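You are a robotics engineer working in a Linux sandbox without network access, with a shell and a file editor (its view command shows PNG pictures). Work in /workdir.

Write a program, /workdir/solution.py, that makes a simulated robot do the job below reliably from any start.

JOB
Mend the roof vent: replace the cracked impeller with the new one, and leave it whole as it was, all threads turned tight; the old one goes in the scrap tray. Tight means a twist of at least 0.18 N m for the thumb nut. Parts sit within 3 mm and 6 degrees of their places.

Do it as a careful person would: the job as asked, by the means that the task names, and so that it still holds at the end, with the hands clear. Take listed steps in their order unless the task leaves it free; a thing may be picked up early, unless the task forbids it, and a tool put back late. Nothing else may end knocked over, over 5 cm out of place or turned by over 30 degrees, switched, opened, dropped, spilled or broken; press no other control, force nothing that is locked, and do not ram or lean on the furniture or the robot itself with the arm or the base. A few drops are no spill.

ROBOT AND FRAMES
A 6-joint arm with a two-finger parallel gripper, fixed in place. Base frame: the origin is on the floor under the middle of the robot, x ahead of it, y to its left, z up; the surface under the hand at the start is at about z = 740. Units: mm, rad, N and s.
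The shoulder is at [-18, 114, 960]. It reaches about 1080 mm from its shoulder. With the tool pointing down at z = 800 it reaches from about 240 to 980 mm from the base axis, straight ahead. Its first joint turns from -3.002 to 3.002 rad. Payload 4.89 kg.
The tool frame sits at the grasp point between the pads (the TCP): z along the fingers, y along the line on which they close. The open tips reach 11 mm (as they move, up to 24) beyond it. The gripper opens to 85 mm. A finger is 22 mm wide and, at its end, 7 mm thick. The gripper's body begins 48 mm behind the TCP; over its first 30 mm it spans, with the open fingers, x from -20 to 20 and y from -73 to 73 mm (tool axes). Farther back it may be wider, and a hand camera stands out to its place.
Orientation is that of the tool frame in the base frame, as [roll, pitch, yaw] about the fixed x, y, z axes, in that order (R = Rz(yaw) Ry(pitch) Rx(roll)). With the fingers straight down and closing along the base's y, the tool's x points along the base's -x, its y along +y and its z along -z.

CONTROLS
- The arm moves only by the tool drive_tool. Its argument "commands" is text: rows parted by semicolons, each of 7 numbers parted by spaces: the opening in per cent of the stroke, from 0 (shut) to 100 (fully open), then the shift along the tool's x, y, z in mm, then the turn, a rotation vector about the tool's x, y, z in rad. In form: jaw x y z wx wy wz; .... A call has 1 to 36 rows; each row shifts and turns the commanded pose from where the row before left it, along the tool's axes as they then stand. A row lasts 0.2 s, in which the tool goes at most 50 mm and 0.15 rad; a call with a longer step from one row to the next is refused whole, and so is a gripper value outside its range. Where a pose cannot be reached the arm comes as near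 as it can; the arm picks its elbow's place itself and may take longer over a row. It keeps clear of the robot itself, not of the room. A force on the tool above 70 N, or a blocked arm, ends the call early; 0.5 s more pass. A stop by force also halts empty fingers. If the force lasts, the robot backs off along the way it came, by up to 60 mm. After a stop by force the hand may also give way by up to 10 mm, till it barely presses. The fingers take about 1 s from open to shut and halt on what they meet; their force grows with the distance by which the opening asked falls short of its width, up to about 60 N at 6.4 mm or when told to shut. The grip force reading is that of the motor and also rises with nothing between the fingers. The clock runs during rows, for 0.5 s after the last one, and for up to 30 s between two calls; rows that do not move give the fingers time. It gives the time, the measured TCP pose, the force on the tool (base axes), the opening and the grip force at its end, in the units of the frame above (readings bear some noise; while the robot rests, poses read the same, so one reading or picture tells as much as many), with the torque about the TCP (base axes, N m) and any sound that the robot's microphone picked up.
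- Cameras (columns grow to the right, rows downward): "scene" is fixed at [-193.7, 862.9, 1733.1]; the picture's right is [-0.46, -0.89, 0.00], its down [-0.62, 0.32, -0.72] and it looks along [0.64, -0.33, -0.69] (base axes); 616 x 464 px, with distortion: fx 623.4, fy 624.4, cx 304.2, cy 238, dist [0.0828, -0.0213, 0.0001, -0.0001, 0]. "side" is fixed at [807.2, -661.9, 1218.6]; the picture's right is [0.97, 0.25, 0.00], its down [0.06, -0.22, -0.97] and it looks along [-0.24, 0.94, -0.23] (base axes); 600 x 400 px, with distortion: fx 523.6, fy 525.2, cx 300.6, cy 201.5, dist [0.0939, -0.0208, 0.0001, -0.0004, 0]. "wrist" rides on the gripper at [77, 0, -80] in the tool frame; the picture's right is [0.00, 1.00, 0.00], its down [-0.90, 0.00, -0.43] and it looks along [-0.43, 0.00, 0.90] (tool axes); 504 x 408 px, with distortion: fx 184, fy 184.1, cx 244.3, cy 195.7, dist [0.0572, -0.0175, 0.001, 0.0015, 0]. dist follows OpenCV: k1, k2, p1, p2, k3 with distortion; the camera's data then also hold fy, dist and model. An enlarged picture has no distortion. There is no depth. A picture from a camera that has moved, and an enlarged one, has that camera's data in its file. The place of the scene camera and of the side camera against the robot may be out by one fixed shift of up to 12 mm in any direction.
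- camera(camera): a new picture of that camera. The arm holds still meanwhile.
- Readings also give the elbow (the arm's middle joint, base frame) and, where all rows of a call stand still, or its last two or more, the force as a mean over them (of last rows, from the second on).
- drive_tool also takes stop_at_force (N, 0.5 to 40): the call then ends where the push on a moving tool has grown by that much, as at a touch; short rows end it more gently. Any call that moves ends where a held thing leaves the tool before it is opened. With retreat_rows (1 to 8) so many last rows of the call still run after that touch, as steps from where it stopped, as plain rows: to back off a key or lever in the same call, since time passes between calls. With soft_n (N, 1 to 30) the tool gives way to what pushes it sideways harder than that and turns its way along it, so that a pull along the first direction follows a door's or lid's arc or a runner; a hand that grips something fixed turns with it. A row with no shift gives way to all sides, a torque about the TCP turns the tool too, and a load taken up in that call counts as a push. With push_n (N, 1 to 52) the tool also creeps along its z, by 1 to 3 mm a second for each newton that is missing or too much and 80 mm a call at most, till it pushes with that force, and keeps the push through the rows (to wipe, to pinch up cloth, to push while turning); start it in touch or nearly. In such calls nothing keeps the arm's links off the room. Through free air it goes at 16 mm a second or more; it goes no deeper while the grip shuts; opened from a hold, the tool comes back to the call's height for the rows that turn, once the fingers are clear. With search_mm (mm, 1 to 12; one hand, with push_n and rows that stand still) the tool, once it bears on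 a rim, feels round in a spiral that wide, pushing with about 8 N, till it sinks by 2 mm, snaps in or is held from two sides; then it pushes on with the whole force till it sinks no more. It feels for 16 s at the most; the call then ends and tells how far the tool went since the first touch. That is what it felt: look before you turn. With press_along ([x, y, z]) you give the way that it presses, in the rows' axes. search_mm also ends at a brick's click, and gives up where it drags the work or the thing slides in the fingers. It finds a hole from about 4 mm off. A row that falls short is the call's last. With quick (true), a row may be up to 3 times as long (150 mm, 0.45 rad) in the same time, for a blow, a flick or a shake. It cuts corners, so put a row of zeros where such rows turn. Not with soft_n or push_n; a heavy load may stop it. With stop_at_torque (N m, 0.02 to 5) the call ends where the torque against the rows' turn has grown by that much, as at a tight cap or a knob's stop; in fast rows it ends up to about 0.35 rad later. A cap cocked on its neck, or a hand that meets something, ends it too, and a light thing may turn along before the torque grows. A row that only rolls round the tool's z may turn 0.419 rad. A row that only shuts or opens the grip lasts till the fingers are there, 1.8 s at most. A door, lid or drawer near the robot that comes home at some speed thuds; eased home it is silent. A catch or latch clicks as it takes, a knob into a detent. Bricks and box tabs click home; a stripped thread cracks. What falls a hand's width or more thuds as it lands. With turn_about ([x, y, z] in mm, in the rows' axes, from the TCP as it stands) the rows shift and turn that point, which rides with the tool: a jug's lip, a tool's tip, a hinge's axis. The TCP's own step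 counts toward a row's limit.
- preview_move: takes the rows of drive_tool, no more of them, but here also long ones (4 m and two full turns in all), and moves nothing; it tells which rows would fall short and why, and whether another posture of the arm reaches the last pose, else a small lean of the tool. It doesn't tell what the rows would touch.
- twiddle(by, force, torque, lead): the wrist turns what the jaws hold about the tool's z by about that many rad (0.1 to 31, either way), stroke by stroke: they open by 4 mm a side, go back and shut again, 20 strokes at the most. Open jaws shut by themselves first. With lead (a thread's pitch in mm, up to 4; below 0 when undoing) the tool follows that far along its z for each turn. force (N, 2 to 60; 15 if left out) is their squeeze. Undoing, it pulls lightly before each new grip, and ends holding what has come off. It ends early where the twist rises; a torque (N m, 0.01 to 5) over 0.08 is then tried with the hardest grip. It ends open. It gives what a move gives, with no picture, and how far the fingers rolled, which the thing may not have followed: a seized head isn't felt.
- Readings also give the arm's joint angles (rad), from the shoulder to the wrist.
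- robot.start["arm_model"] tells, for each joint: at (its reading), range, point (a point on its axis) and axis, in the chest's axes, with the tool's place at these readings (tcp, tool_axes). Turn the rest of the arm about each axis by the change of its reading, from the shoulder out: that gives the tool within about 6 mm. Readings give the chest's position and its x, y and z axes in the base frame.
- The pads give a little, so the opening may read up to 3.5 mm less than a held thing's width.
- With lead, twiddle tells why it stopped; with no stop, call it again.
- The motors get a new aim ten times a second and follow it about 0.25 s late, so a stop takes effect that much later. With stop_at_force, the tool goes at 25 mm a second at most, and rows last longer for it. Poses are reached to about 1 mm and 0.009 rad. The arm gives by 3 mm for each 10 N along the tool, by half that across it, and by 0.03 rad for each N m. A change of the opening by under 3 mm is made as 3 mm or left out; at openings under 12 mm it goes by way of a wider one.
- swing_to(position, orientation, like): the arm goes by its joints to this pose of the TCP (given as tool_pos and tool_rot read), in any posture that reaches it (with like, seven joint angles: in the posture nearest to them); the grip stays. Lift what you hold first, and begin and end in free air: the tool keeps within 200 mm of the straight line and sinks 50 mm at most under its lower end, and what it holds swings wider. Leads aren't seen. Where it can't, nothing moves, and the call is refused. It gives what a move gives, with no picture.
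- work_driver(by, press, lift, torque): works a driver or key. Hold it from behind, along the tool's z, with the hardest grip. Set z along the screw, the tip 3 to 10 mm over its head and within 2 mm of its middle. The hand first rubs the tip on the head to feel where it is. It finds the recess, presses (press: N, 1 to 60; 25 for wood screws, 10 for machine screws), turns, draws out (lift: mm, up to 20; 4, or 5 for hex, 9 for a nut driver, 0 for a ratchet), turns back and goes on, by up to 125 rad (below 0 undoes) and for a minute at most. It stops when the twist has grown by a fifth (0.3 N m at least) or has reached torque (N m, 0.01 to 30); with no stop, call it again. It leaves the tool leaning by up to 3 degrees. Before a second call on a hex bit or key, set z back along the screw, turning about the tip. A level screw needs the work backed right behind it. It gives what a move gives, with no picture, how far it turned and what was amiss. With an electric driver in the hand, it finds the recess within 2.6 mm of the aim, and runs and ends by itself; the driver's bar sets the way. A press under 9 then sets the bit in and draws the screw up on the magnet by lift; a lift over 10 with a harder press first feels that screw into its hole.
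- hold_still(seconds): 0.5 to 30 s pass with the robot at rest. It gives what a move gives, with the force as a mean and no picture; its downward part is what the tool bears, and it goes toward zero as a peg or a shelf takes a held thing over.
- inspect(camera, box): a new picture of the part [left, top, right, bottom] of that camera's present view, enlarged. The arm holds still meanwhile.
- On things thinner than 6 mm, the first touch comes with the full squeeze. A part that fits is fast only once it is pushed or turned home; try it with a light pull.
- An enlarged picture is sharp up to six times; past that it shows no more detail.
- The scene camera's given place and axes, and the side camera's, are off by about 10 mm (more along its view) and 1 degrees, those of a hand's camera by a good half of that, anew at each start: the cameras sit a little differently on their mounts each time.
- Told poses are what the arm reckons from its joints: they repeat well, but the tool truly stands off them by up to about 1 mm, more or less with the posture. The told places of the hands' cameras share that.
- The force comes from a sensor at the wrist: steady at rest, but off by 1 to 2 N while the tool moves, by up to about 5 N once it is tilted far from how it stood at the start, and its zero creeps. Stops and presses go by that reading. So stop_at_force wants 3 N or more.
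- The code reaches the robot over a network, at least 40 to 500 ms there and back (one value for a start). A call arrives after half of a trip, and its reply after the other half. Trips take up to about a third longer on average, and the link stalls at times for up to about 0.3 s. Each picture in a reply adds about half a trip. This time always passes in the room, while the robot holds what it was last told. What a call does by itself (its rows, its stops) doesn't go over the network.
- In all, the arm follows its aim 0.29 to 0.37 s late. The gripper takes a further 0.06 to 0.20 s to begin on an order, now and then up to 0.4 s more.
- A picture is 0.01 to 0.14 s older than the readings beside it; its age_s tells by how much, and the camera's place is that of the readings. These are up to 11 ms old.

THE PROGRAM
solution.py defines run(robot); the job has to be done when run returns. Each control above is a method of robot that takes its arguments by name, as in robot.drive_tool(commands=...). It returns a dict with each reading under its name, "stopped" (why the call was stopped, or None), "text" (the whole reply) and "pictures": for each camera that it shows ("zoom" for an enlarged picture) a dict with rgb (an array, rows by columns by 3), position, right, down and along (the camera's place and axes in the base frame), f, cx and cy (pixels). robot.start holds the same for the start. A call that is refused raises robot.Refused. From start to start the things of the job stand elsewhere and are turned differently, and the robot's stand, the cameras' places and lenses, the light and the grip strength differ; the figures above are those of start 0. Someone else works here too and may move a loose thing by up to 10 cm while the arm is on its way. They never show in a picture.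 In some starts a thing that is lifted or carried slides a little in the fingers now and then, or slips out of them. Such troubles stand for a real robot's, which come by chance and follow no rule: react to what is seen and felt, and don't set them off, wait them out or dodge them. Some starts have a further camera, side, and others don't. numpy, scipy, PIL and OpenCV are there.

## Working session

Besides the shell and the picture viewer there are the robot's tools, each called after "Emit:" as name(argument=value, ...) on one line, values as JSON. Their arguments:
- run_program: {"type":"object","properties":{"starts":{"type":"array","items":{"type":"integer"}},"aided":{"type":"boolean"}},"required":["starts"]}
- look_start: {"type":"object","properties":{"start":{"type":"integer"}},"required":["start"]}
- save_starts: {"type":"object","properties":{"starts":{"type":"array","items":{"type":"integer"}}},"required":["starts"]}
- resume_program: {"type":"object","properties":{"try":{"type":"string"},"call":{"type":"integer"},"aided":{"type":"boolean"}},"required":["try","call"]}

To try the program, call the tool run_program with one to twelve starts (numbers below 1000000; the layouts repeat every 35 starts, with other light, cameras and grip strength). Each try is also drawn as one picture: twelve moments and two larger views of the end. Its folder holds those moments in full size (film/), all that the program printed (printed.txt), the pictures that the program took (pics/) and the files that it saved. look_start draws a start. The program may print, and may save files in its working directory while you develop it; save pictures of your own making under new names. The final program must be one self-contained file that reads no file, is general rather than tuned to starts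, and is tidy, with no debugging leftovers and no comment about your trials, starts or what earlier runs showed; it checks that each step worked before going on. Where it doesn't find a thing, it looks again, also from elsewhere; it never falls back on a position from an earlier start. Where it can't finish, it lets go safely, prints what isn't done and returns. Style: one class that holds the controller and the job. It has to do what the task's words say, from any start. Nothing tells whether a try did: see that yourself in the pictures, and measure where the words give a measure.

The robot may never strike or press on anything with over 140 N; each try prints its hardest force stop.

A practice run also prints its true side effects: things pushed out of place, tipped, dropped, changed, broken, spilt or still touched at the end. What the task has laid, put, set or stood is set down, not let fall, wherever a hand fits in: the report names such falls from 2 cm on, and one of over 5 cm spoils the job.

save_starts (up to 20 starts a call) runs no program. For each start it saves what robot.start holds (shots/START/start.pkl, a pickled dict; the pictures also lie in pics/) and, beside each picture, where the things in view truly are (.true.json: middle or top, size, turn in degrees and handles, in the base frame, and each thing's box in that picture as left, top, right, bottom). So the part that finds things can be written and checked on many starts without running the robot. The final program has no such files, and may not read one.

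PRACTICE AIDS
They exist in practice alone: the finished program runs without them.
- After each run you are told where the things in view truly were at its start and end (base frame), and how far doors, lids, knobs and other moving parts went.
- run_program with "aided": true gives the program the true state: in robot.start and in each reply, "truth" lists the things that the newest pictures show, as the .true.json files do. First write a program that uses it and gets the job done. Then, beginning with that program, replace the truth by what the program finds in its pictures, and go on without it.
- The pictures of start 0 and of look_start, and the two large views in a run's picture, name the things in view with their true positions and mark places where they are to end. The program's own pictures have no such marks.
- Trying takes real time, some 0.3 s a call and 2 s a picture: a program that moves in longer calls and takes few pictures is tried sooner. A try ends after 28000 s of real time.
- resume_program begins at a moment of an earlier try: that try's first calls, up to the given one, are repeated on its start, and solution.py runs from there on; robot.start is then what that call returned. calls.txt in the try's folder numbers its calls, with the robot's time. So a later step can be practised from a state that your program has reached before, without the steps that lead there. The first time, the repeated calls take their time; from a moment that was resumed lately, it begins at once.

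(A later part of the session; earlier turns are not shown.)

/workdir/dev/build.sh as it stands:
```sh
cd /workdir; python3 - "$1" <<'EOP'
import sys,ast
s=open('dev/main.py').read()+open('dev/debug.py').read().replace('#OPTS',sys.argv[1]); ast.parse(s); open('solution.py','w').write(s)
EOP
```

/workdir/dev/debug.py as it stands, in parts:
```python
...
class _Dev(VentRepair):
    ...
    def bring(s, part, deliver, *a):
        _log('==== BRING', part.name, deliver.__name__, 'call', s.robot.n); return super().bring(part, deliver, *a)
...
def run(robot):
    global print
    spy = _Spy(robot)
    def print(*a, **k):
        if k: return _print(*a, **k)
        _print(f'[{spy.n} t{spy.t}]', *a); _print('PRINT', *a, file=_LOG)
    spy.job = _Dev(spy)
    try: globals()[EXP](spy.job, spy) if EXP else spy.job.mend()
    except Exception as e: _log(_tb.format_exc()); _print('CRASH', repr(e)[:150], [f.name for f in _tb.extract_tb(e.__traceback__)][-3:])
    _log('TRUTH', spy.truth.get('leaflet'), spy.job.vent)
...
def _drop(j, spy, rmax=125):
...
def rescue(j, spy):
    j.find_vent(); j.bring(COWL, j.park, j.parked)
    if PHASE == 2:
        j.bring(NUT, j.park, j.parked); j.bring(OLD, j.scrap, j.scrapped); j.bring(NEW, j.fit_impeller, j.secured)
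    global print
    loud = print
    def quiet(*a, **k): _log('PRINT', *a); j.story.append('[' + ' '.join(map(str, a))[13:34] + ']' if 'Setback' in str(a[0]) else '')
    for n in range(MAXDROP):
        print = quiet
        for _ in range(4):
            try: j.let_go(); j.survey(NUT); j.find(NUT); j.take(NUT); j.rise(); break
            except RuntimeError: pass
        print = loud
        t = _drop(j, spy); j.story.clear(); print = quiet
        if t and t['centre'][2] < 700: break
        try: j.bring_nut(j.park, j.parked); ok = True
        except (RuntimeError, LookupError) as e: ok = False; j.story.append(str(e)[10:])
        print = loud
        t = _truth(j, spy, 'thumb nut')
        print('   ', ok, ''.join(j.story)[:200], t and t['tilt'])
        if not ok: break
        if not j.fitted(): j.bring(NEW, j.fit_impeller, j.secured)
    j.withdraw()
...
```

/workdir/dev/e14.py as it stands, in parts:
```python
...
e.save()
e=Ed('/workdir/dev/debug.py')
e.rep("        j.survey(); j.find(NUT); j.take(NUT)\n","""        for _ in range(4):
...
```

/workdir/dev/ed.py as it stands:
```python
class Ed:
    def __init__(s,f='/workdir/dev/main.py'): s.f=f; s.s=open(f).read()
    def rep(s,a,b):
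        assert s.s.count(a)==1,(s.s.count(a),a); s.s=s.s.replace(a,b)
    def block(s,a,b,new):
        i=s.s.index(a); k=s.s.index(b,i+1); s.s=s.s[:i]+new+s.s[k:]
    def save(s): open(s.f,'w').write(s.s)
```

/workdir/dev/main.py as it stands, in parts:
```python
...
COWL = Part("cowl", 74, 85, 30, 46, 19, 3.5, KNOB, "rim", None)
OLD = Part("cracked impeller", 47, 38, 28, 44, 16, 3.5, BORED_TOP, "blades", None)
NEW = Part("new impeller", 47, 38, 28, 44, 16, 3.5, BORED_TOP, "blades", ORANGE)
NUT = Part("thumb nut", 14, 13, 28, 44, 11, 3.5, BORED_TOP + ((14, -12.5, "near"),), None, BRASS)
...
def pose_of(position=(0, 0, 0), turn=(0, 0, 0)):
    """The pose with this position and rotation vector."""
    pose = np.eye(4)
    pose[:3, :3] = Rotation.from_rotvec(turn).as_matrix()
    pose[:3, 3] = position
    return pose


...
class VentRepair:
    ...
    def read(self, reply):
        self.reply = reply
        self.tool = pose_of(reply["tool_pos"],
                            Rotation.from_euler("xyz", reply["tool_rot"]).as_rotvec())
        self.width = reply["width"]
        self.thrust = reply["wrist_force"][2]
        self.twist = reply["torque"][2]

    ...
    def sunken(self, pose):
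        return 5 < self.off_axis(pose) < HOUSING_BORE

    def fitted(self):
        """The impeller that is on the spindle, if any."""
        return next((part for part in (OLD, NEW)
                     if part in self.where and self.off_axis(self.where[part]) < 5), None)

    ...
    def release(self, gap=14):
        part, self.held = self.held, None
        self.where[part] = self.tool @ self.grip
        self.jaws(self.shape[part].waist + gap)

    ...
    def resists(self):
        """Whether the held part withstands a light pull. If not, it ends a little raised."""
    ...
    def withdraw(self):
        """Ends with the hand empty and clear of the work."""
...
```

```bash
cd /workdir; ls runs | tail -4; cd runs/044_start224; awk '/==== BRING new impeller/{p=1} /==== BRING thumb nut screw/{p=0} p' log.txt | cut -c1-220 | head -50; grep TRUTH ../044_start2*/log.txt | cut -c1-400; diff /workdir/dev/main.py <(head -n $(wc -l < /workdir/dev/main.py) /workdir/solution.py) && echo same
```

```text
043_start223
043_start224
044_start211
044_start224
==== BRING new impeller fit_impeller call 153
154 t279.1 let_go/rise/move [762.5, 469.2, 862.0] [3.138, 0.0, -2.71] F [-0.2, 0.3, -0.5] Tz -0.03 w 42.2
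155 t281.9 stand_back/travel/move [531.0, 502.4, 1019.9] [3.142, 0.0, -2.518] F [0.2, 0.2, -0.4] Tz 0.0 w 42.2
  TRAY False [757.05 471.77 739.9 ] tilt 0.0 yaw 45.8 [760.0, 470.0, 744.0]
157 t283.2 bring/find/jaws [531.0, 502.4, 1019.8] [3.142, 0.0, -2.518] F [0.2, 0.1, -0.2] Tz -0.01 w 42.2
158 t285.0 lookouts/travel/move [571.6, 546.7, 940.1] [-3.141, -0.002, -2.503] F [-0.1, -0.4, 0.0] Tz -0.01 w 42.2
  MATCH#23 160 new impeller wrist held=False guess [537.05 759.77 777.9 ] -> q 0.91 n 121 [542.94 779.72 781.6 ] tilt 0.3 yaw 21.5 cpu 0.5 TRUE [543.0, 783.0] 778.0 tilt 0 yaw -122.0
161 t288.5 scout/travel/move [504.5, 733.6, 940.3] [-3.14, 0.002, -2.274] F [-0.2, -0.3, -0.1] Tz -0.01 w 42.2
  MATCH#24 162 new impeller wrist held=False guess [542.94 779.72 781.6 ] -> q 0.78 n 208 [543.76 784.91 777.43] tilt 0.5 yaw 21.7 cpu 1.8 TRUE [543.0, 783.0] 778.0 tilt 0 yaw -122.0
163 t292.1 descend/travel/move [542.6, 783.2, 940.5] [-3.138, 0.138, -2.266] F [-0.4, -0.1, -0.1] Tz -0.02 w 42.2
164 t297.4 scout/descend/feel [543.0, 783.6, 831.6] [-3.138, 0.138, -2.266] F [-0.3, -0.2, 0.0] Tz -0.01 w 42.2
165 t298.7 examine/travel/move [542.8, 783.5, 831.1] [3.14, 0.101, -2.265] F [0.1, 0.1, 0.1] Tz 0.01 w 42.2
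  MATCH#25 166 new impeller wrist held=False guess [543.76 784.91 777.43] -> q 0.90 n 223 [544.   784.75 777.48] tilt 0.3 yaw 21.7 cpu 0.5 TRUE [543.0, 783.0] 778.0 tilt 0 yaw -122.0
  TAKE new impeller  [544.   784.75 777.48] tilt 0.3 yaw 21.7
167 t300.9 take/grasp/move [542.8, 783.5, 831.1] [3.14, 0.101, -2.265] F [0.0, 0.0, 0.2] Tz 0.0 w 42.2
168 t304.9 take/grasp/feel [543.1, 783.3, 785.7] [3.14, 0.101, -2.265] F [-0.1, 0.2, 0.1] Tz 0.0 w 42.2
169 t306.3 grasp/close_on/jaws [543.2, 783.4, 785.9] [3.14, 0.101, -2.271] F [-0.3, 0.0, -0.1] Tz 0.0 w 27.5
  MATCH#26 170 new impeller wrist held=True guess [544.   784.75 777.48] -> q 0.88 n 175 [544.37 784.93 777.56] tilt 0.6 yaw 21.9 cpu 0.5 TRUE [543.0, 783.0] 778.0 tilt 0 yaw -122.0
  GRIP new impeller True pos [-1.07  0.07  8.49] change [-0.39 -0.17 -0.04] rot [ 0.13  0.35 -0.23]
171 t310.7 lower_onto_vent/travel/move [631.4, 610.0, 878.2] [3.131, 0.111, -2.189] F [-0.1, 0.5, 0.2] Tz -0.02 w 27.5
172 t316.3 fit_impeller/lower_onto_vent/feel [631.6, 609.8, 844.1] [3.131, 0.111, -2.189] F [0.7, 0.6, -0.5] Tz -0.01 w 27.5 stopped in row 25: the force on the tool changed by as much as was asked; t
  MATCH#27 173 new impeller wrist held=True guess [632.63 611.53 835.78] -> q 0.89 n 179 [632.46 611.28 835.67] tilt 0.2 yaw 26.7 cpu 0.5 TRUE [632.0, 610.0] 837.0 tilt 1 yaw -117.0
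  GRIP new impeller True pos [-0.76  0.07  8.57] change [ 0.32 -0.    0.08] rot [-0.07 -0.08 -0.05]
174 t318.5 fit_impeller/lower_onto_vent/move [630.4, 609.2, 878.3] [3.131, 0.111, -2.189] F [-0.2, 0.2, -1.0] Tz -0.01 w 27.5
175 t319.9 lower_onto_vent/move/rest [630.4, 609.2, 878.2] [3.131, 0.111, -2.189] F [-0.3, -0.1, -1.0] Tz -0.01 w 27.5
176 t321.2 fit_impeller/lower_onto_vent/move [632.2, 610.4, 878.3] [3.131, 0.112, -2.18] F [-0.7, -0.2, -0.5] Tz -0.01 w 27.5
177 t322.6 lower_onto_vent/travel/move [632.2, 610.4, 878.3] [3.131, 0.112, -2.18] F [-0.5, -0.3, -0.6] Tz -0.02 w 27.5
178 t330.6 fit_impeller/lower_onto_vent/feel [632.0, 609.9, 823.9] [3.131, 0.112, -2.18] F [0.3, 0.0, -0.2] Tz -0.01 w 27.5
179 t331.9 fit_impeller/lower_onto_vent/feel [631.9, 609.9, 822.2] [3.131, 0.11, -2.18] F [-0.3, 0.1, 0.5] Tz 0.0 w 27.5 stopped in row 3: the force on the tool changed by as much as was asked; th
  MATCH#28 180 new impeller wrist held=True guess [632.74 611.38 813.77] -> q 0.78 n 157 [632.94 611.8  813.73] tilt 0.3 yaw 27.7 cpu 1.7 TRUE [632.0, 610.0] 815.0 tilt 1 yaw -116.0
  GRIP new impeller True pos [-1.21  0.14  8.66] change [-0.45  0.07  0.09] rot [-0.15  0.02 -0.39]
181 t335.3 fit_impeller/release/jaws [632.0, 609.9, 822.2] [3.131, 0.112, -2.18] F [-0.1, -0.2, 0.0] Tz 0.0 w 42.2
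182 t336.9 let_go/rise/move [631.1, 609.7, 861.9] [3.131, 0.112, -2.18] F [-0.3, 0.1, -0.4] Tz -0.02 w 42.2
183 t338.4 bring/find/jaws [631.3, 609.5, 861.9] [3.133, 0.11, -2.18] F [0.0, 0.2, -0.1] Tz -0.02 w 45.1
184 t340.4 examine/travel/move [632.3, 611.7, 866.3] [-3.135, 0.002, -2.48] F [0.0, -0.2, -0.1] Tz 0.0 w 45.1
  MATCH#29 185 new impeller wrist held=False guess [632.94 611.8  813.73] -> q 0.83 n 208 [632.83 611.71 813.76] tilt 0.3 yaw 28.1 cpu 0.5 TRUE [632.0, 610.0] 814.0 tilt 0 yaw -116.0
../044_start211/log.txt:TRUTH {'name': 'leaflet', 'centre': [626.0, 832.0, 873.0], 'size': [420.0, 193.0, 265.0], 'yaw': -47.0, 'tilt': 0, 'foot_top_z': [740.0, 1005.0]} [490.95 611.39 739.1 ]
../044_start224/log.txt:TRUTH {'name': 'leaflet', 'centre': [865.0, 747.0, 873.0], 'size': [420.0, 193.0, 265.0], 'yaw': -47.0, 'tilt': 0, 'foot_top_z': [740.0, 1005.0]} [633.05 611.77 739.9 ]
same
```

```bash
cd /workdir; sed -n '158,168p' runs/043_start224/calls.txt | cut -c1-160; grep -a "ADJUST" runs/043_start224/log.txt; grep -a "TAKE cracked" runs/043_start224/log.txt; grep -a -E "release/jaws" runs/043_start224/log.txt | cut -c1-120 | sed -n '1p;$p'
cd dev; cat >> debug.py <<'EOP'
def _resumed_start(robot):
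    st = dict(robot.start); st['arm_model'] = {'point': [[60., 0, 0]]}; st['chest position'] = [0, 0, 960.]
    st['pictures'] = {c: robot.camera(camera=c)['pictures'][c] for c in ('scene', 'wrist')}
    return st
def resumed(j, spy):
    j.vent = np.array(VENT); j.bench = VENT[2]; j.mount = pose_of(MOUNT[0], np.radians(MOUNT[1])); j.blade_yaw = 0.5; j.opening = j.width / .85
    j.where = {COWL: pose_of((*AT[0], j.bench + 85)), NUT: pose_of((*AT[1], j.bench + 13)), OLD: pose_of((*AT[2], j.bench + 42))}
    j.bring(NEW, j.fit_impeller, j.secured); print('fitted'); j.withdraw()
EOP
python3 - <<'EOP'
s=open('/workdir/dev/debug.py').read()
s=s.replace("    spy.job = _Dev(spy)\n","    if EXP == 'resumed': spy.start = _resumed_start(robot)\n    spy.job = _Dev(spy)\n")
open('/workdir/dev/debug.py','w').write(s)
EOP
```

```text
158 283.0 s drive_tool
159 283.2 s inspect
160 286.3 s drive_tool
161 291.5 s drive_tool
162 292.9 s drive_tool
163 293.1 s inspect
164 294.9 s inspect
165 297.4 s drive_tool
166 297.5 s camera
167 300.4 s drive_tool
168 300.6 s camera
  ADJUST [632.97 611.71 872.68] [-5.56 -3.88  6.17] [-0.23 -0.05  0.87]
  ADJUST [632.97 611.71 872.8 ] [-5.57 -3.81  6.07] [-0.23 -0.05  0.87]
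  TAKE cracked impeller  [632.83 611.46 814.4 ] tilt 0.1 yaw 26.7
39 t75.1 set_down/release/jaws [505.7, 416.0, 829.9] [3.138, 0.003, -2.484] F [0.1, 0.2, 0.5] Tz 0.0 w 44.5
145 t266.8 set_down/release/jaws [761.3, 467.7, 790.3] [-3.138, 0.007, -2.714] F [-0.2, -0.1, 0.3] Tz 0.0 w 41.9
```

```bash
cd /workdir/dev; sh build.sh "EXP='resumed';VENT=(632.97,611.71,739.8);MOUNT=((-5.57,-3.81,6.07),(-0.23,-0.05,0.87));AT=((505,416),(478,684),(762,467))"
```

```text
(no output)
```

Emit:
resume_program(try="043_start224", call=165, aided=true)

```text
start 224: the program ran to its end; ended at 389 s after 46 calls; force stops 0; side effects: none; picture: runs/045_start224/film.png
truly, at the start (base frame, mm): new impeller middle [543.0, 783.0, 759.0], turned -122.0 degrees; vent cowl middle [633.0, 612.0, 831.0], turned -45.0 degrees; cracked impeller middle [634.0, 611.0, 795.0], turned -45.0 degrees; scrap top [760.0, 470.0, 744.0], turned -45.0 degrees
truly, at the end (base frame, mm): new impeller middle [632.0, 610.0, 795.0], turned -115.0 degrees; thumb nut middle [478.0, 684.0, 747.0], turned -27.0 degrees; vent cowl middle [505.0, 416.0, 782.0], turned -45.0 degrees; cracked impeller middle [762.0, 467.0, 763.0], turned -54.0 degrees; scrap top [760.0, 470.0, 744.0], turned -45.0 degrees; scrap tray middle [760.0, 470.0, 755.0], turned -45.0 degrees; lock collar middle [827.0, 318.0, 748.0], turned -45.0 degrees
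[42 t384.7] fitted
```

```bash
cd /workdir/runs/045_start224; cut -c1-210 log.txt
```

```text
==== BRING new impeller fit_impeller call 0
1 t299.3 let_go/rise/move [537.8, 700.3, 940.2] [3.136, 0.002, -2.327] F [-0.4, 0.3, -0.4] Tz 0.01 w 45.1
2 t301.7 stand_back/travel/move [529.9, 502.7, 1020.7] [-3.133, 0.003, -2.518] F [-0.1, 0.8, -0.1] Tz 0.0 w 45.1
  TRAY False False [760.0, 470.0, 744.0]
4 t303.1 bring/find/jaws [529.9, 502.8, 1020.6] [-3.133, 0.003, -2.518] F [0.1, 0.7, -0.4] Tz 0.0 w 45.1
5 t304.8 lookouts/travel/move [571.5, 545.9, 940.3] [-3.14, -0.002, -2.506] F [-0.5, 0.1, -0.2] Tz 0.0 w 45.1
  MATCH#1 7 new impeller wrist held=False guess [728.97 455.71 777.8 ] -> None cpu 0.2 TRUE [559.0, 875.0] 778.0 tilt 0 yaw -123.0
8 t307.8 lookouts/travel/move [537.6, 700.6, 939.6] [-3.135, 0.0, -2.327] F [0.0, -0.2, -0.2] Tz 0.0 w 45.1
  MATCH#2 10 new impeller wrist held=False guess [736.97 487.71 777.8 ] -> None cpu 0.2 TRUE [559.0, 875.0] 778.0 tilt 0 yaw -123.0
11 t311.4 lookouts/travel/move [728.4, 522.8, 940.5] [-3.136, -0.002, -2.632] F [-0.7, 0.4, -0.1] Tz 0.0 w 45.1
  MATCH#3 13 new impeller wrist held=False guess [596.97 831.71 777.8 ] -> None cpu 1.7 TRUE [559.0, 875.0] 778.0 tilt 0 yaw -123.0
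14 t320.1 lookouts/travel/move [626.4, 604.5, 940.1] [3.136, -0.004, 0.211] F [0.4, 0.1, 0.3] Tz 0.0 w 45.1
  MATCH#4 16 new impeller wrist held=False guess [572.97 859.71 777.8 ] -> q 0.84 n 217 [560.83 875.68 778.82] tilt 0.3 yaw 21.8 cpu 0.5 TRUE [559.0, 875.0] 778.0 tilt 0 yaw -123.0
17 t327.3 scout/travel/move [524.2, 828.2, 940.1] [3.138, 0.26, -2.223] F [-0.1, -0.6, -0.2] Tz -0.01 w 45.1
  MATCH#5 18 new impeller wrist held=False guess [560.83 875.68 778.82] -> q 0.79 n 200 [559.96 877.09 776.85] tilt 0.3 yaw 21.2 cpu 1.7 TRUE [559.0, 875.0] 778.0 tilt 0 yaw -123.0
19 t331.8 descend/travel/move [548.4, 866.8, 939.5] [-3.14, 0.595, -2.372] F [-0.2, -0.6, 0.3] Tz -0.01 w 45.1
20 t337.0 scout/descend/feel [548.0, 866.1, 832.3] [-3.14, 0.595, -2.372] F [-0.2, -0.4, 0.3] Tz -0.01 w 45.1
21 t338.7 examine/travel/move [548.0, 866.1, 832.6] [-3.14, 0.595, -2.372] F [-0.2, -0.5, 0.6] Tz -0.01 w 45.1
  MATCH#6 22 new impeller wrist held=False guess [559.96 877.09 776.85] -> q 0.83 n 213 [560.29 877.23 777.15] tilt 0.3 yaw 21.2 cpu 0.5 TRUE [559.0, 875.0] 778.0 tilt 0 yaw -123.0
  TAKE new impeller  [560.29 877.23 777.15] tilt 0.3 yaw 21.2
23 t341.2 take/grasp/move [547.9, 866.0, 832.6] [-3.137, 0.604, -2.37] F [-0.4, -0.6, 0.6] Tz 0.0 w 45.1
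24 t342.6 grasp/move/rest [547.9, 866.0, 832.5] [-3.137, 0.604, -2.37] F [-0.3, -0.2, 0.6] Tz -0.02 w 45.1
25 t343.9 take/grasp/move [549.7, 867.1, 832.6] [-3.14, 0.595, -2.372] F [-0.5, -0.6, 0.5] Tz -0.02 w 45.1
26 t347.7 take/grasp/feel [549.7, 867.0, 787.4] [-3.14, 0.595, -2.372] F [-0.3, -0.5, 0.6] Tz -0.01 w 45.1
27 t349.3 grasp/close_on/jaws [549.6, 866.9, 787.4] [3.134, 0.597, -2.377] F [-0.4, -0.4, 0.9] Tz -0.02 w 27.2
  MATCH#7 28 new impeller wrist held=True guess [560.29 877.23 777.15] -> q 0.76 n 160 [560.32 877.28 777.49] tilt 0.3 yaw 21.2 cpu 1.7 TRUE [559.0, 876.0] 778.0 tilt 0 yaw -123.0
  GRIP new impeller True pos [-6.77 -0.06 16.58] change [-0.24  0.01 -0.25] rot [ 0.03 -0.1  -0.01]
29 t355.3 lower_onto_vent/travel/move [625.0, 600.3, 879.6] [3.124, 0.6, -2.249] F [0.0, -0.4, 0.2] Tz 0.01 w 26.9
30 t360.0 fit_impeller/lower_onto_vent/feel [625.1, 601.3, 853.1] [3.124, 0.602, -2.25] F [0.0, -0.4, 0.5] Tz 0.0 w 26.9 stopped in row 20: the force on the tool changed by as much as was asked; t
  MATCH#8 31 new impeller wrist held=True guess [634.32 613.09 843.27] -> q 0.80 n 161 [632.13 610.09 842.82] tilt 3.4 yaw 30.7 cpu 1.1 TRUE [632.0, 610.0] 846.0 tilt 4 yaw -114.0
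  GRIP new impeller True pos [-3.46 -0.21 14.85] change [ 3.31 -0.15 -1.73] rot [-1.53 -3.12 -1.37]
32 t362.8 fit_impeller/lower_onto_vent/move [624.2, 600.8, 880.3] [3.124, 0.602, -2.25] F [0.0, -0.4, -0.5] Tz -0.02 w 26.9
33 t364.2 lower_onto_vent/travel/move [626.7, 604.3, 880.7] [3.14, 0.541, -2.276] F [-0.3, -0.4, -0.4] Tz -0.03 w 26.9
34 t366.8 fit_impeller/lower_onto_vent/feel [626.4, 604.2, 870.8] [3.14, 0.541, -2.276] F [-0.5, -0.4, -0.2] Tz -0.05 w 26.9 stopped in row 10: the force on the tool changed by as much as was asked; t
  MATCH#9 35 new impeller wrist held=True guess [633.42 612.16 859.86] -> q 0.82 n 160 [633.65 612.34 859.77] tilt 0.5 yaw 28.7 cpu 0.5 TRUE [633.0, 611.0] 860.0 tilt 0 yaw -116.0
  GRIP new impeller True pos [-3.66 -0.27 15.06] change [-0.2  -0.06  0.22] rot [0.   0.27 0.06]
36 t376.1 bring/fit_impeller/lower_onto_vent [625.5, 602.9, 824.2] [3.14, 0.551, -2.276] F [-0.3, 0.1, 0.6] Tz -0.03 w 26.9 the tool went since the first touch: [-0.5, -0.8, -0.1] stopped in row 5: it sank and 
37 t377.5 fit_impeller/lower_onto_vent/feel [625.5, 602.9, 824.2] [3.14, 0.551, -2.276] F [0.3, 0.0, 0.9] Tz 0.01 w 26.9 stopped in row 3: the force on the tool changed by as much as was asked; th
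38 t378.9 fit_impeller/release/jaws [625.5, 602.9, 824.2] [3.14, 0.551, -2.276] F [-0.2, -0.2, 0.1] Tz -0.02 w 41.9
39 t380.5 let_go/rise/move [625.8, 603.1, 861.6] [3.14, 0.551, -2.276] F [-0.1, -0.3, 0.0] Tz -0.02 w 41.9
40 t382.1 bring/find/jaws [625.8, 603.1, 861.6] [3.14, 0.551, -2.276] F [-0.2, -0.3, 0.0] Tz -0.02 w 45.1
41 t384.7 examine/travel/move [632.8, 611.0, 865.8] [3.138, 0.004, -2.482] F [0.0, -0.3, -0.3] Tz 0.01 w 45.1
  MATCH#10 42 new impeller wrist held=False guess [632.83 611.12 813.28] -> q 0.84 n 208 [632.98 611.23 813.83] tilt 0.2 yaw 28.4 cpu 0.5 TRUE [632.0, 610.0] 814.0 tilt 0 yaw -115.0
PRINT fitted
43 t386.9 let_go/rise/move [632.9, 611.0, 865.9] [3.138, 0.004, -2.482] F [-0.2, 0.0, -0.2] Tz 0.01 w 45.1
44 t389.2 stand_back/travel/move [530.7, 502.4, 1019.6] [3.141, 0.002, -2.515] F [0.0, 0.3, -0.3] Tz 0.01 w 45.1
TRUTH {'name': 'leaflet', 'centre': [865.0, 747.0, 873.0], 'size': [420.0, 193.0, 265.0], 'yaw': -47.0, 'tilt': 0, 'foot_top_z': [740.0, 1005.0]} [632.97 611.71 739.8 ]
```

View /workdir/runs/045_start224/film.png

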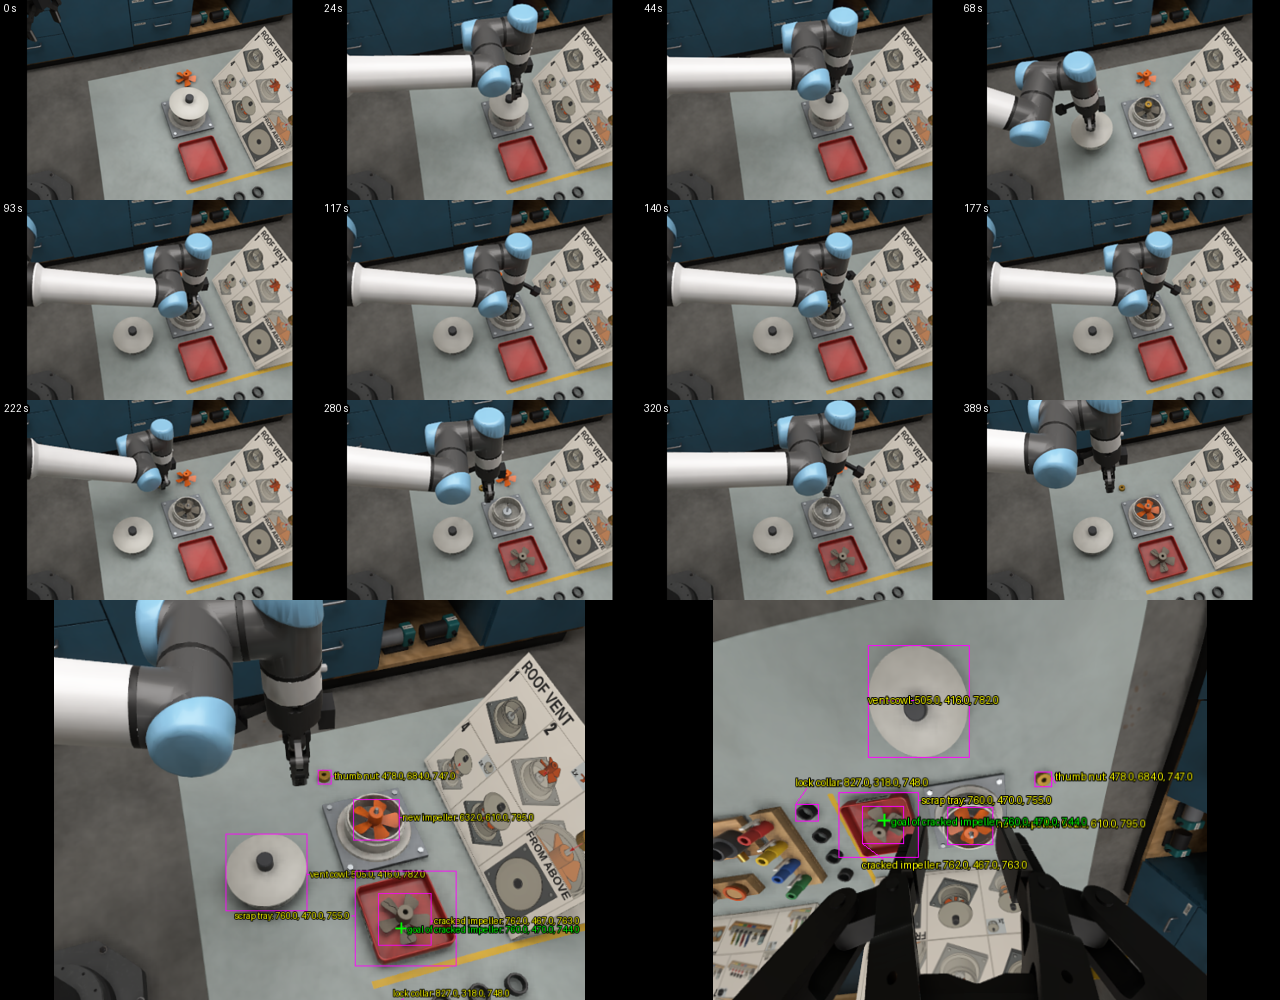

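```bash
cd /workdir/dev; cp main.py main_v8.py; python3 - <<'EOP'
s=open('/workdir/dev/debug.py').read()
s=s.replace("""        t = _drop(j, spy); j.story.clear(); print = quiet
        if t and t['centre'][2] < 700: break""","""        try: t = _drop(j, spy)
        except RuntimeError: t = None; print('natural slip')
        j.story.clear(); print = quiet
        if t and t['centre'][2] < 700: break""")
open('/workdir/dev/debug.py','w').write(s)
EOP
sh build.sh "EXP='rescue';MAXDROP=3;STATIC=(25,48);PHASE=2"
```

```text
(no output)
```

Emit:
run_program(starts=[219,222,225,226,228,230], aided=true)

```text
start 219: the program ran to its end; ended at 1685 s after 814 calls; force stops 0; side effects: none; picture: runs/046_start219/film.png
truly, at the start (base frame, mm): new impeller middle [538.0, 690.0, 759.0], turned 29.0 degrees; vent cowl middle [704.0, 612.0, 831.0], turned -45.0 degrees; cracked impeller middle [705.0, 611.0, 795.0], turned -45.0 degrees; scrap top [831.0, 470.0, 744.0], turned -45.0 degrees
truly, at the end (base frame, mm): new impeller middle [705.0, 613.0, 795.0], turned 31.0 degrees; thumb nut middle [666.0, 396.0, 747.0], turned -35.0 degrees; vent cowl middle [470.0, 446.0, 782.0], turned -45.0 degrees; cracked impeller middle [832.0, 466.0, 763.0], turned -57.0 degrees; scrap top [831.0, 470.0, 744.0], turned -45.0 degrees; scrap tray middle [831.0, 470.0, 755.0], turned -45.0 degrees; lock collar middle [898.0, 318.0, 748.0], turned -45.0 degrees
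[198 t368.4] DROP thumb nut 41 -> r 30 z 31 tilt 90
[320 t626.6]     True [thumb nut lies under ]w[new impeller slipped ]S^E^w 0
[337 t658.0] DROP thumb nut 37 -> r 33 z 31 tilt 90
[452 t897.4]     True [thumb nut lies under ]wS^E^[thumb nut slipped out]w 0
[469 t929.1] DROP thumb nut 29 -> r 42 z 51 tilt 112
[812 t1676.8]     True E[thumb nut is jammed i]E[thumb nut is jammed i]E[thumb nut is jammed i]E[thumb nut is jammed i]E[thumb nut is jammed i]E[thumb nut is jammed i]E[thumb nut is jammed i]E[thumb nut is jammed i]E[thumb  0

start 222: the program ran to its end; ended at 1277 s after 646 calls; force stops 0; side effects: none; picture: runs/046_start222/film.png
truly, at the start (base frame, mm): new impeller middle [500.0, 657.0, 759.0], turned 37.0 degrees; vent cowl middle [668.0, 577.0, 831.0], turned -45.0 degrees; cracked impeller middle [669.0, 576.0, 795.0], turned -45.0 degrees; scrap top [795.0, 435.0, 744.0], turned -45.0 degrees
truly, at the end (base frame, mm): new impeller middle [669.0, 577.0, 795.0], turned 27.0 degrees; thumb nut middle [430.0, 589.0, 747.0], turned 130.0 degrees; vent cowl middle [559.0, 291.0, 782.0], turned -45.0 degrees; cracked impeller middle [798.0, 432.0, 763.0], turned -57.0 degrees; scrap top [795.0, 435.0, 744.0], turned -45.0 degrees; scrap tray middle [795.0, 435.0, 755.0], turned -45.0 degrees; leaflet middle [791.0, 761.0, 873.0], turned -43.0 degrees; lock collar middle [863.0, 283.0, 748.0], turned -45.0 degrees
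[200 t352.6] DROP thumb nut 42 -> r 37 z 50 tilt 65
[308 t586.2]     True E[thumb nut is jammed i]^E^U_E 0
[325 t614.5] DROP thumb nut 48 -> r 37 z 32 tilt 90
[488 t961.1]     True [thumb nut lies under ]wS^E_U_E_w 0
[505 t989.8] DROP thumb nut 29 -> r 40 z 32 tilt 121
[644 t1272.5]     True [thumb nut lies under ]wS^U_E_w 0

start 225: the program ran to its end; ended at 1523 s after 737 calls; force stops 0; side effects: none; picture: runs/046_start225/film.png
truly, at the start (base frame, mm): new impeller middle [462.0, 672.0, 759.0], turned 97.0 degrees; vent cowl middle [668.0, 647.0, 831.0], turned -45.0 degrees; cracked impeller middle [669.0, 646.0, 795.0], turned -45.0 degrees; scrap top [795.0, 506.0, 744.0], turned -45.0 degrees
truly, at the end (base frame, mm): new impeller middle [667.0, 648.0, 795.0], turned 171.0 degrees; thumb nut middle [402.0, 573.0, 747.0], turned -89.0 degrees; vent cowl middle [541.0, 451.0, 782.0], turned -45.0 degrees; cracked impeller middle [797.0, 502.0, 763.0], turned -57.0 degrees; scrap top [795.0, 506.0, 744.0], turned -45.0 degrees; scrap tray middle [795.0, 506.0, 755.0], turned -45.0 degrees; lock collar middle [863.0, 354.0, 748.0], turned -45.0 degrees
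[171 t325.5] Setback: the new impeller slipped out of the fingers
[179 t340.3] Taking the new impeller again
[224 t430.0] DROP thumb nut 47 -> r 35 z 24 tilt 180
[388 t769.8]     True [thumb nut lies under ]wS^U_E_w 0
[406 t801.7] DROP thumb nut 33 -> None
[569 t1162.2]     True [thumb nut lies under ]wS^U_[thumb nut slipped out]UE_w 0
[586 t1193.9] DROP thumb nut 48 -> r 29 z 32 tilt 90
[735 t1517.2]     True [thumb nut lies under ]wS^[thumb nut slipped out]U_[thumb nut slipped out]U_E_w 0

start 226: the program ran to its end; ended at 1641 s after 830 calls; force stops 0; side effects: none; picture: runs/046_start226/film.png
truly, at the start (base frame, mm): new impeller middle [386.0, 663.0, 759.0], turned 98.0 degrees; vent cowl middle [598.0, 647.0, 831.0], turned -45.0 degrees; cracked impeller middle [598.0, 646.0, 795.0], turned -45.0 degrees; scrap top [725.0, 506.0, 744.0], turned -45.0 degrees
truly, at the end (base frame, mm): new impeller middle [598.0, 649.0, 795.0], turned 99.0 degrees; thumb nut middle [458.0, 739.0, 747.0], turned -142.0 degrees; vent cowl middle [483.0, 444.0, 782.0], turned -45.0 degrees; cracked impeller middle [728.0, 502.0, 763.0], turned -58.0 degrees; scrap top [725.0, 506.0, 744.0], turned -45.0 degrees; scrap tray middle [725.0, 506.0, 755.0], turned -45.0 degrees; lock collar middle [792.0, 354.0, 748.0], turned -45.0 degrees
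[201 t359.9] DROP thumb nut 47 -> r 38 z 48 tilt 117
[237 t435.1]     True E^ 0
[292 t540.4] DROP thumb nut 34 -> r 44 z 49 tilt 108
[672 t1330.8]     True E[thumb nut is jammed i]E[thumb nut is jammed i]E[thumb nut is jammed i]E[thumb nut is jammed i]E[thumb nut is jammed i]E[thumb nut is jammed i]E[thumb nut is jammed i]E[thumb nut is jammed i]E[thumb  0
[689 t1359.0] DROP thumb nut 36 -> r 38 z 51 tilt 32
[828 t1635.5]     True S[thumb nut is jammed i][thumb nut lies under ]wS^E_w 0

start 228: the program ran to its end; ended at 1363 s after 609 calls; force stops 0; side effects: none; picture: runs/046_start228/film.png
truly, at the start (base frame, mm): new impeller middle [503.0, 812.0, 759.0], turned 122.0 degrees; vent cowl middle [598.0, 647.0, 831.0], turned -45.0 degrees; cracked impeller middle [598.0, 646.0, 795.0], turned -45.0 degrees; scrap top [725.0, 506.0, 744.0], turned -45.0 degrees
truly, at the end (base frame, mm): new impeller middle [598.0, 649.0, 795.0], turned 99.0 degrees; thumb nut middle [285.0, 614.0, 747.0], turned -28.0 degrees; vent cowl middle [450.0, 472.0, 782.0], turned -45.0 degrees; cracked impeller middle [727.0, 502.0, 763.0], turned -58.0 degrees; scrap top [725.0, 506.0, 744.0], turned -45.0 degrees; scrap tray middle [725.0, 506.0, 755.0], turned -45.0 degrees; lock collar middle [792.0, 354.0, 748.0], turned -45.0 degrees
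[206 t428.6] DROP thumb nut 45 -> r 37 z 51 tilt 117
[242 t511.0]     True E^ 0
[260 t544.5] DROP thumb nut 27 -> None
[431 t948.4]     True [thumb nut lies under ]wS[fingers met something]S[fingers met something]S^U_E_w 0
[448 t982.9] DROP thumb nut 37 -> r 31 z 33 tilt 90
[607 t1356.2]     True [thumb nut lies under ]wS^E_U_E_w 0

start 230: the program ran to its end; ended at 1485 s after 663 calls; force stops 0; side effects: none; picture: runs/046_start230/film.png
truly, at the start (base frame, mm): new impeller middle [435.0, 769.0, 759.0], turned -18.0 degrees; vent cowl middle [597.0, 647.0, 831.0], turned -45.0 degrees; cracked impeller middle [598.0, 646.0, 795.0], turned -45.0 degrees; scrap top [725.0, 506.0, 744.0], turned -45.0 degrees
truly, at the end (base frame, mm): new impeller middle [598.0, 646.0, 795.0], turned -45.0 degrees; thumb nut middle [656.0, 313.0, 747.0], turned -124.0 degrees; vent cowl middle [510.0, 423.0, 782.0], turned -45.0 degrees; cracked impeller middle [726.0, 502.0, 763.0], turned -53.0 degrees; scrap top [725.0, 506.0, 744.0], turned -45.0 degrees; scrap tray middle [725.0, 506.0, 755.0], turned -45.0 degrees; lock collar middle [792.0, 354.0, 748.0], turned -45.0 degrees
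[204 t414.9] DROP thumb nut 25 -> r 38 z 32 tilt 116
[345 t746.9]     True [thumb nut lies under ]wS^U^E_w 0
[362 t782.3] DROP thumb nut 25 -> r 32 z 31 tilt 90
[478 t1044.7]     True [thumb nut lies under ]wS^E_w 0
[495 t1079.0] DROP thumb nut 38 -> r 31 z 31 tilt 90
[661 t1478.4]     True [thumb nut lies under ]wS^E_U^E_w 0
```

```bash
cd /workdir/runs; for d in 046_start219 046_start226; do echo $d; grep -a -E "PRINT|BRING|TAKE|CYL" $d/log.txt | cut -c1-150 | awk '/jammed/{n++} n>=8' | head -24; done; awk '/DROP thumb nut 34/{p=1} p' 046_start226/log.txt | grep -a -v MATCH | cut -c1-190 | sed -n '12,42p'
```

```text
046_start219
PRINT Setback: the thumb nut is jammed in the housing
  CYL#112 680 views 4 mid [-39.64  21.49  47.41] tilt 89 misfit 0.56 TRUE [-38.89  21.48  49.4 ] tilt 90
PRINT Taking the thumb nut again
  TAKE thumb nut EDGE [663.25 633.01 787.01] tilt 0.5 yaw 58.7
PRINT Setback: the thumb nut is jammed in the housing
  CYL#115 705 views 4 mid [-39.7   22.07  47.69] tilt 88 misfit 0.58 TRUE [-38.89  22.48  49.4 ] tilt 90
PRINT Taking the thumb nut again
PRINT Setback: the thumb nut did not get to its place
==== BRING new impeller park call 708
  TAKE new impeller  [702.19 611.7  813.87] tilt 1.5 yaw 39.8
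==== BRING thumb nut park call 731
  CYL#122 743 views 4 mid [-2.11 32.71 29.79] tilt 88 misfit 0.42 TRUE [-0.89 32.48 31.4 ] tilt 90
  TAKE thumb nut SUNK [700.78 644.23 769.39] tilt 0.0 yaw 93.7
  CYL#125 768 views 4 mid [ -85.64 -145.05   11.9 ] tilt 88 misfit 0.45 TRUE [ -84.89 -144.52   14.4 ] tilt 90
PRINT Taking the thumb nut again
  TAKE thumb nut EDGE [617.25 466.47 751.5 ] tilt 2.2 yaw 28.3
==== BRING new impeller fit_impeller call 786
  TAKE new impeller  [482.52 647.48 777.4 ] tilt 0.1 yaw 51.6
==== BRING thumb nut park call 805
PRINT     True E[thumb nut is jammed i]E[thumb nut is jammed i]E[thumb nut is jammed i]E[thumb nut is jammed i]E[thumb nut is jammed i]E[thumb nut is 
046_start226
PRINT Setback: the thumb nut is jammed in the housing
  CYL#80 505 views 4 mid [-39.03 -23.66  48.03] tilt 87 misfit 0.61 TRUE [-38.89 -24.12  48.1 ] tilt 90
PRINT Taking the thumb nut again
  TAKE thumb nut EDGE [558.86 623.46 788.93] tilt 3.2 yaw -60.3
PRINT Setback: the thumb nut is jammed in the housing
  CYL#83 529 views 4 mid [-39.02 -23.24  47.84] tilt 87 misfit 0.60 TRUE [-39.89 -23.12  48.1 ] tilt 90
PRINT Taking the thumb nut again
PRINT Setback: the thumb nut did not get to its place
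==== BRING new impeller park call 532
  TAKE new impeller  [597.29 646.79 815.11] tilt 1.3 yaw 27.6
==== BRING thumb nut park call 553
  CYL#90 565 views 4 mid [-33.07  10.9   25.44] tilt 31 misfit 0.39 TRUE [-32.89  10.88  22.1 ] tilt 180
  TAKE thumb nut SUNK [565.6  657.77 766.34] tilt 0.0 yaw 161.8
PRINT Taking the thumb nut again
  TAKE thumb nut UPTURNED [437.12 579.43 753.88] tilt 0.0 yaw 0.0
PRINT Setback: the thumb nut slipped out of the fingers
PRINT Taking the thumb nut again
  TAKE thumb nut UPTURNED [434.78 580.67 753.89] tilt 0.0 yaw 0.0
  CYL#104 628 views 4 mid [-177.24  -61.86   11.8 ] tilt 87 misfit 0.38 TRUE [-177.89  -62.12   13.1 ] tilt 90
PRINT Taking the thumb nut again
  TAKE thumb nut EDGE [420.65 585.26 752.7 ] tilt 3.3 yaw -66.4
==== BRING new impeller fit_impeller call 646
  TAKE new impeller  [437.76 747.15 778.66] tilt 0.1 yaw 40.6
==== BRING thumb nut park call 665
305 t565.6 scout/trace_nut/jaws [573.9, 630.7, 870.9] [3.14, -0.003, -0.421] F [0.1, 0.1, 0.6] Tz -0.01 w 25.2
306 t568.5 descend/travel/move [557.8, 618.0, 870.7] [-2.885, 0.004, -1.072] F [0.8, 0.3, 0.4] Tz 0.0 w 25.2
307 t569.7 trace_nut/descend/feel [557.6, 617.8, 861.5] [-2.885, 0.004, -1.072] F [0.6, -0.1, 0.6] Tz 0.03 w 25.2
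  TAKE thumb nut EDGE [563.34 621.43 789.26] tilt 14.8 yaw -61.5
308 t571.1 take/grasp/move [547.1, 612.6, 859.7] [-2.885, 0.004, -1.072] F [0.7, 0.3, 0.4] Tz 0.0 w 25.2
309 t575.1 take/grasp/feel [557.5, 617.8, 816.5] [-2.885, 0.004, -1.072] F [0.6, 0.1, 0.3] Tz 0.01 w 25.2
310 t580.9 grasp/close_on/jaws [555.3, 616.9, 816.1] [-2.894, 0.0, -1.054] F [-5.7, -4.0, 0.3] Tz 0.49 w 16.3
  GRIP thumb nut False pos [ 0.03 -2.37 28.28] change [0. 0. 0.] rot [0. 0. 0.]
311 t582.3 take/resists/rest [555.3, 616.9, 816.1] [-2.894, 0.0, -1.054] F [-4.3, -3.4, 0.3] Tz 0.61 w 16.3
312 t583.7 take/resists/nudge [555.4, 616.9, 816.1] [-2.896, 0.0, -1.054] F [-2.4, -3.7, -2.9] Tz 0.55 w 16.3
313 t585.0 take/resists/nudge [555.4, 616.9, 816.1] [-2.896, 0.0, -1.054] F [-2.4, -3.9, -4.1] Tz 0.65 w 16.3
314 t586.4 take/resists/nudge [555.4, 616.9, 816.1] [-2.897, 0.0, -1.052] F [-2.8, -3.4, -7.0] Tz 0.62 w 16.3
315 t588.2 take/resists/nudge [555.4, 617.0, 816.1] [-2.897, 0.0, -1.052] F [-3.5, -4.6, 1.5] Tz 0.61 w 16.3
PRINT Setback: the thumb nut is jammed in the housing
316 t589.6 let_go/resists/rest [555.4, 617.0, 816.1] [-2.897, 0.0, -1.052] F [-3.6, -4.2, 1.7] Tz 0.6 w 16.3
317 t591.0 let_go/resists/nudge [555.4, 617.0, 816.1] [-2.897, 0.0, -1.052] F [-2.8, -4.0, -1.9] Tz 0.62 w 16.3
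318 t592.4 let_go/resists/nudge [555.4, 617.0, 816.1] [-2.897, 0.0, -1.052] F [-3.1, -3.7, -3.7] Tz 0.58 w 16.3
319 t594.0 let_go/resists/nudge [555.4, 617.0, 816.1] [-2.897, 0.0, -1.052] F [-3.4, -4.2, 1.8] Tz 0.6 w 16.3
320 t595.9 let_go/release/jaws [555.4, 616.9, 816.1] [-2.899, 0.0, -1.052] F [0.6, 0.5, 0.2] Tz -0.02 w 26.8
321 t597.5 let_go/rise/move [557.0, 618.0, 862.7] [-2.885, -0.002, -1.072] F [0.6, 0.3, -0.4] Tz 0.0 w 26.8
322 t598.9 bring/find/jaws [557.0, 618.0, 862.7] [-2.885, -0.002, -1.072] F [0.4, 0.2, -0.3] Tz 0.0 w 43.6
323 t603.0 scout/travel/move [518.0, 581.6, 940.8] [3.14, 0.004, -2.421] F [0.3, 0.5, -0.3] Tz -0.02 w 43.6
325 t608.7 trace_nut/travel/move [573.8, 632.8, 870.8] [-3.138, 0.0, 1.866] F [-0.1, -0.2, 0.5] Tz 0.0 w 43.6
327 t613.9 trace_nut/travel/move [573.7, 632.9, 870.9] [-3.14, 0.002, -2.424] F [0.0, -0.1, 0.5] Tz 0.0 w 43.6
329 t619.1 trace_nut/travel/move [573.6, 632.7, 871.1] [3.142, 0.0, -0.417] F [0.2, 0.5, 0.1] Tz 0.0 w 43.6
  CYL#59 330 views 4 mid [-35.56 -25.49  48.39] tilt 80 misfit 0.50 TRUE [-35.89 -25.12  49.1 ] tilt 103
331 t620.9 scout/trace_nut/jaws [573.6, 632.7, 871.1] [3.142, 0.0, -0.417] F [0.3, 0.3, 0.0] Tz 0.0 w 24.8
332 t623.7 descend/travel/move [557.5, 619.4, 871.5] [-2.96, -0.004, -1.077] F [0.8, 0.4, 0.3] Tz 0.01 w 24.8
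333 t624.9 trace_nut/descend/feel [557.4, 619.4, 861.7] [-2.962, -0.004, -1.077] F [0.5, 0.1, 0.5] Tz 0.02 w 24.8
PRINT Taking the thumb nut again
  TAKE thumb nut EDGE [562.33 621.63 789.29] tilt 10.3 yaw -61.6
```

```bash
cd /workdir/dev; python3 - <<'EOP'
from ed import Ed
e=Ed()
e.rep("""        elif self.sunken(self.where[part]) and self.resists():
            raise RuntimeError""","""        elif self.sunken(self.where[part]) and self.resists():
            self.release()
            if part == NUT and self.fitted():
                raise LookupError("the thumb nut is caught in the blades")
            raise RuntimeError""")
e.rep('''    """The arm's controller, its eyes and the job. A step that fails raises RuntimeError."""''',
'''    """The arm's controller, its eyes and the job.

    A step that fails raises RuntimeError, or LookupError if its part is not to be had.
    """''')
e.save()
EOP
sh build.sh "EXP='upright';MAXDROP=2"
```

```text
(no output)
```

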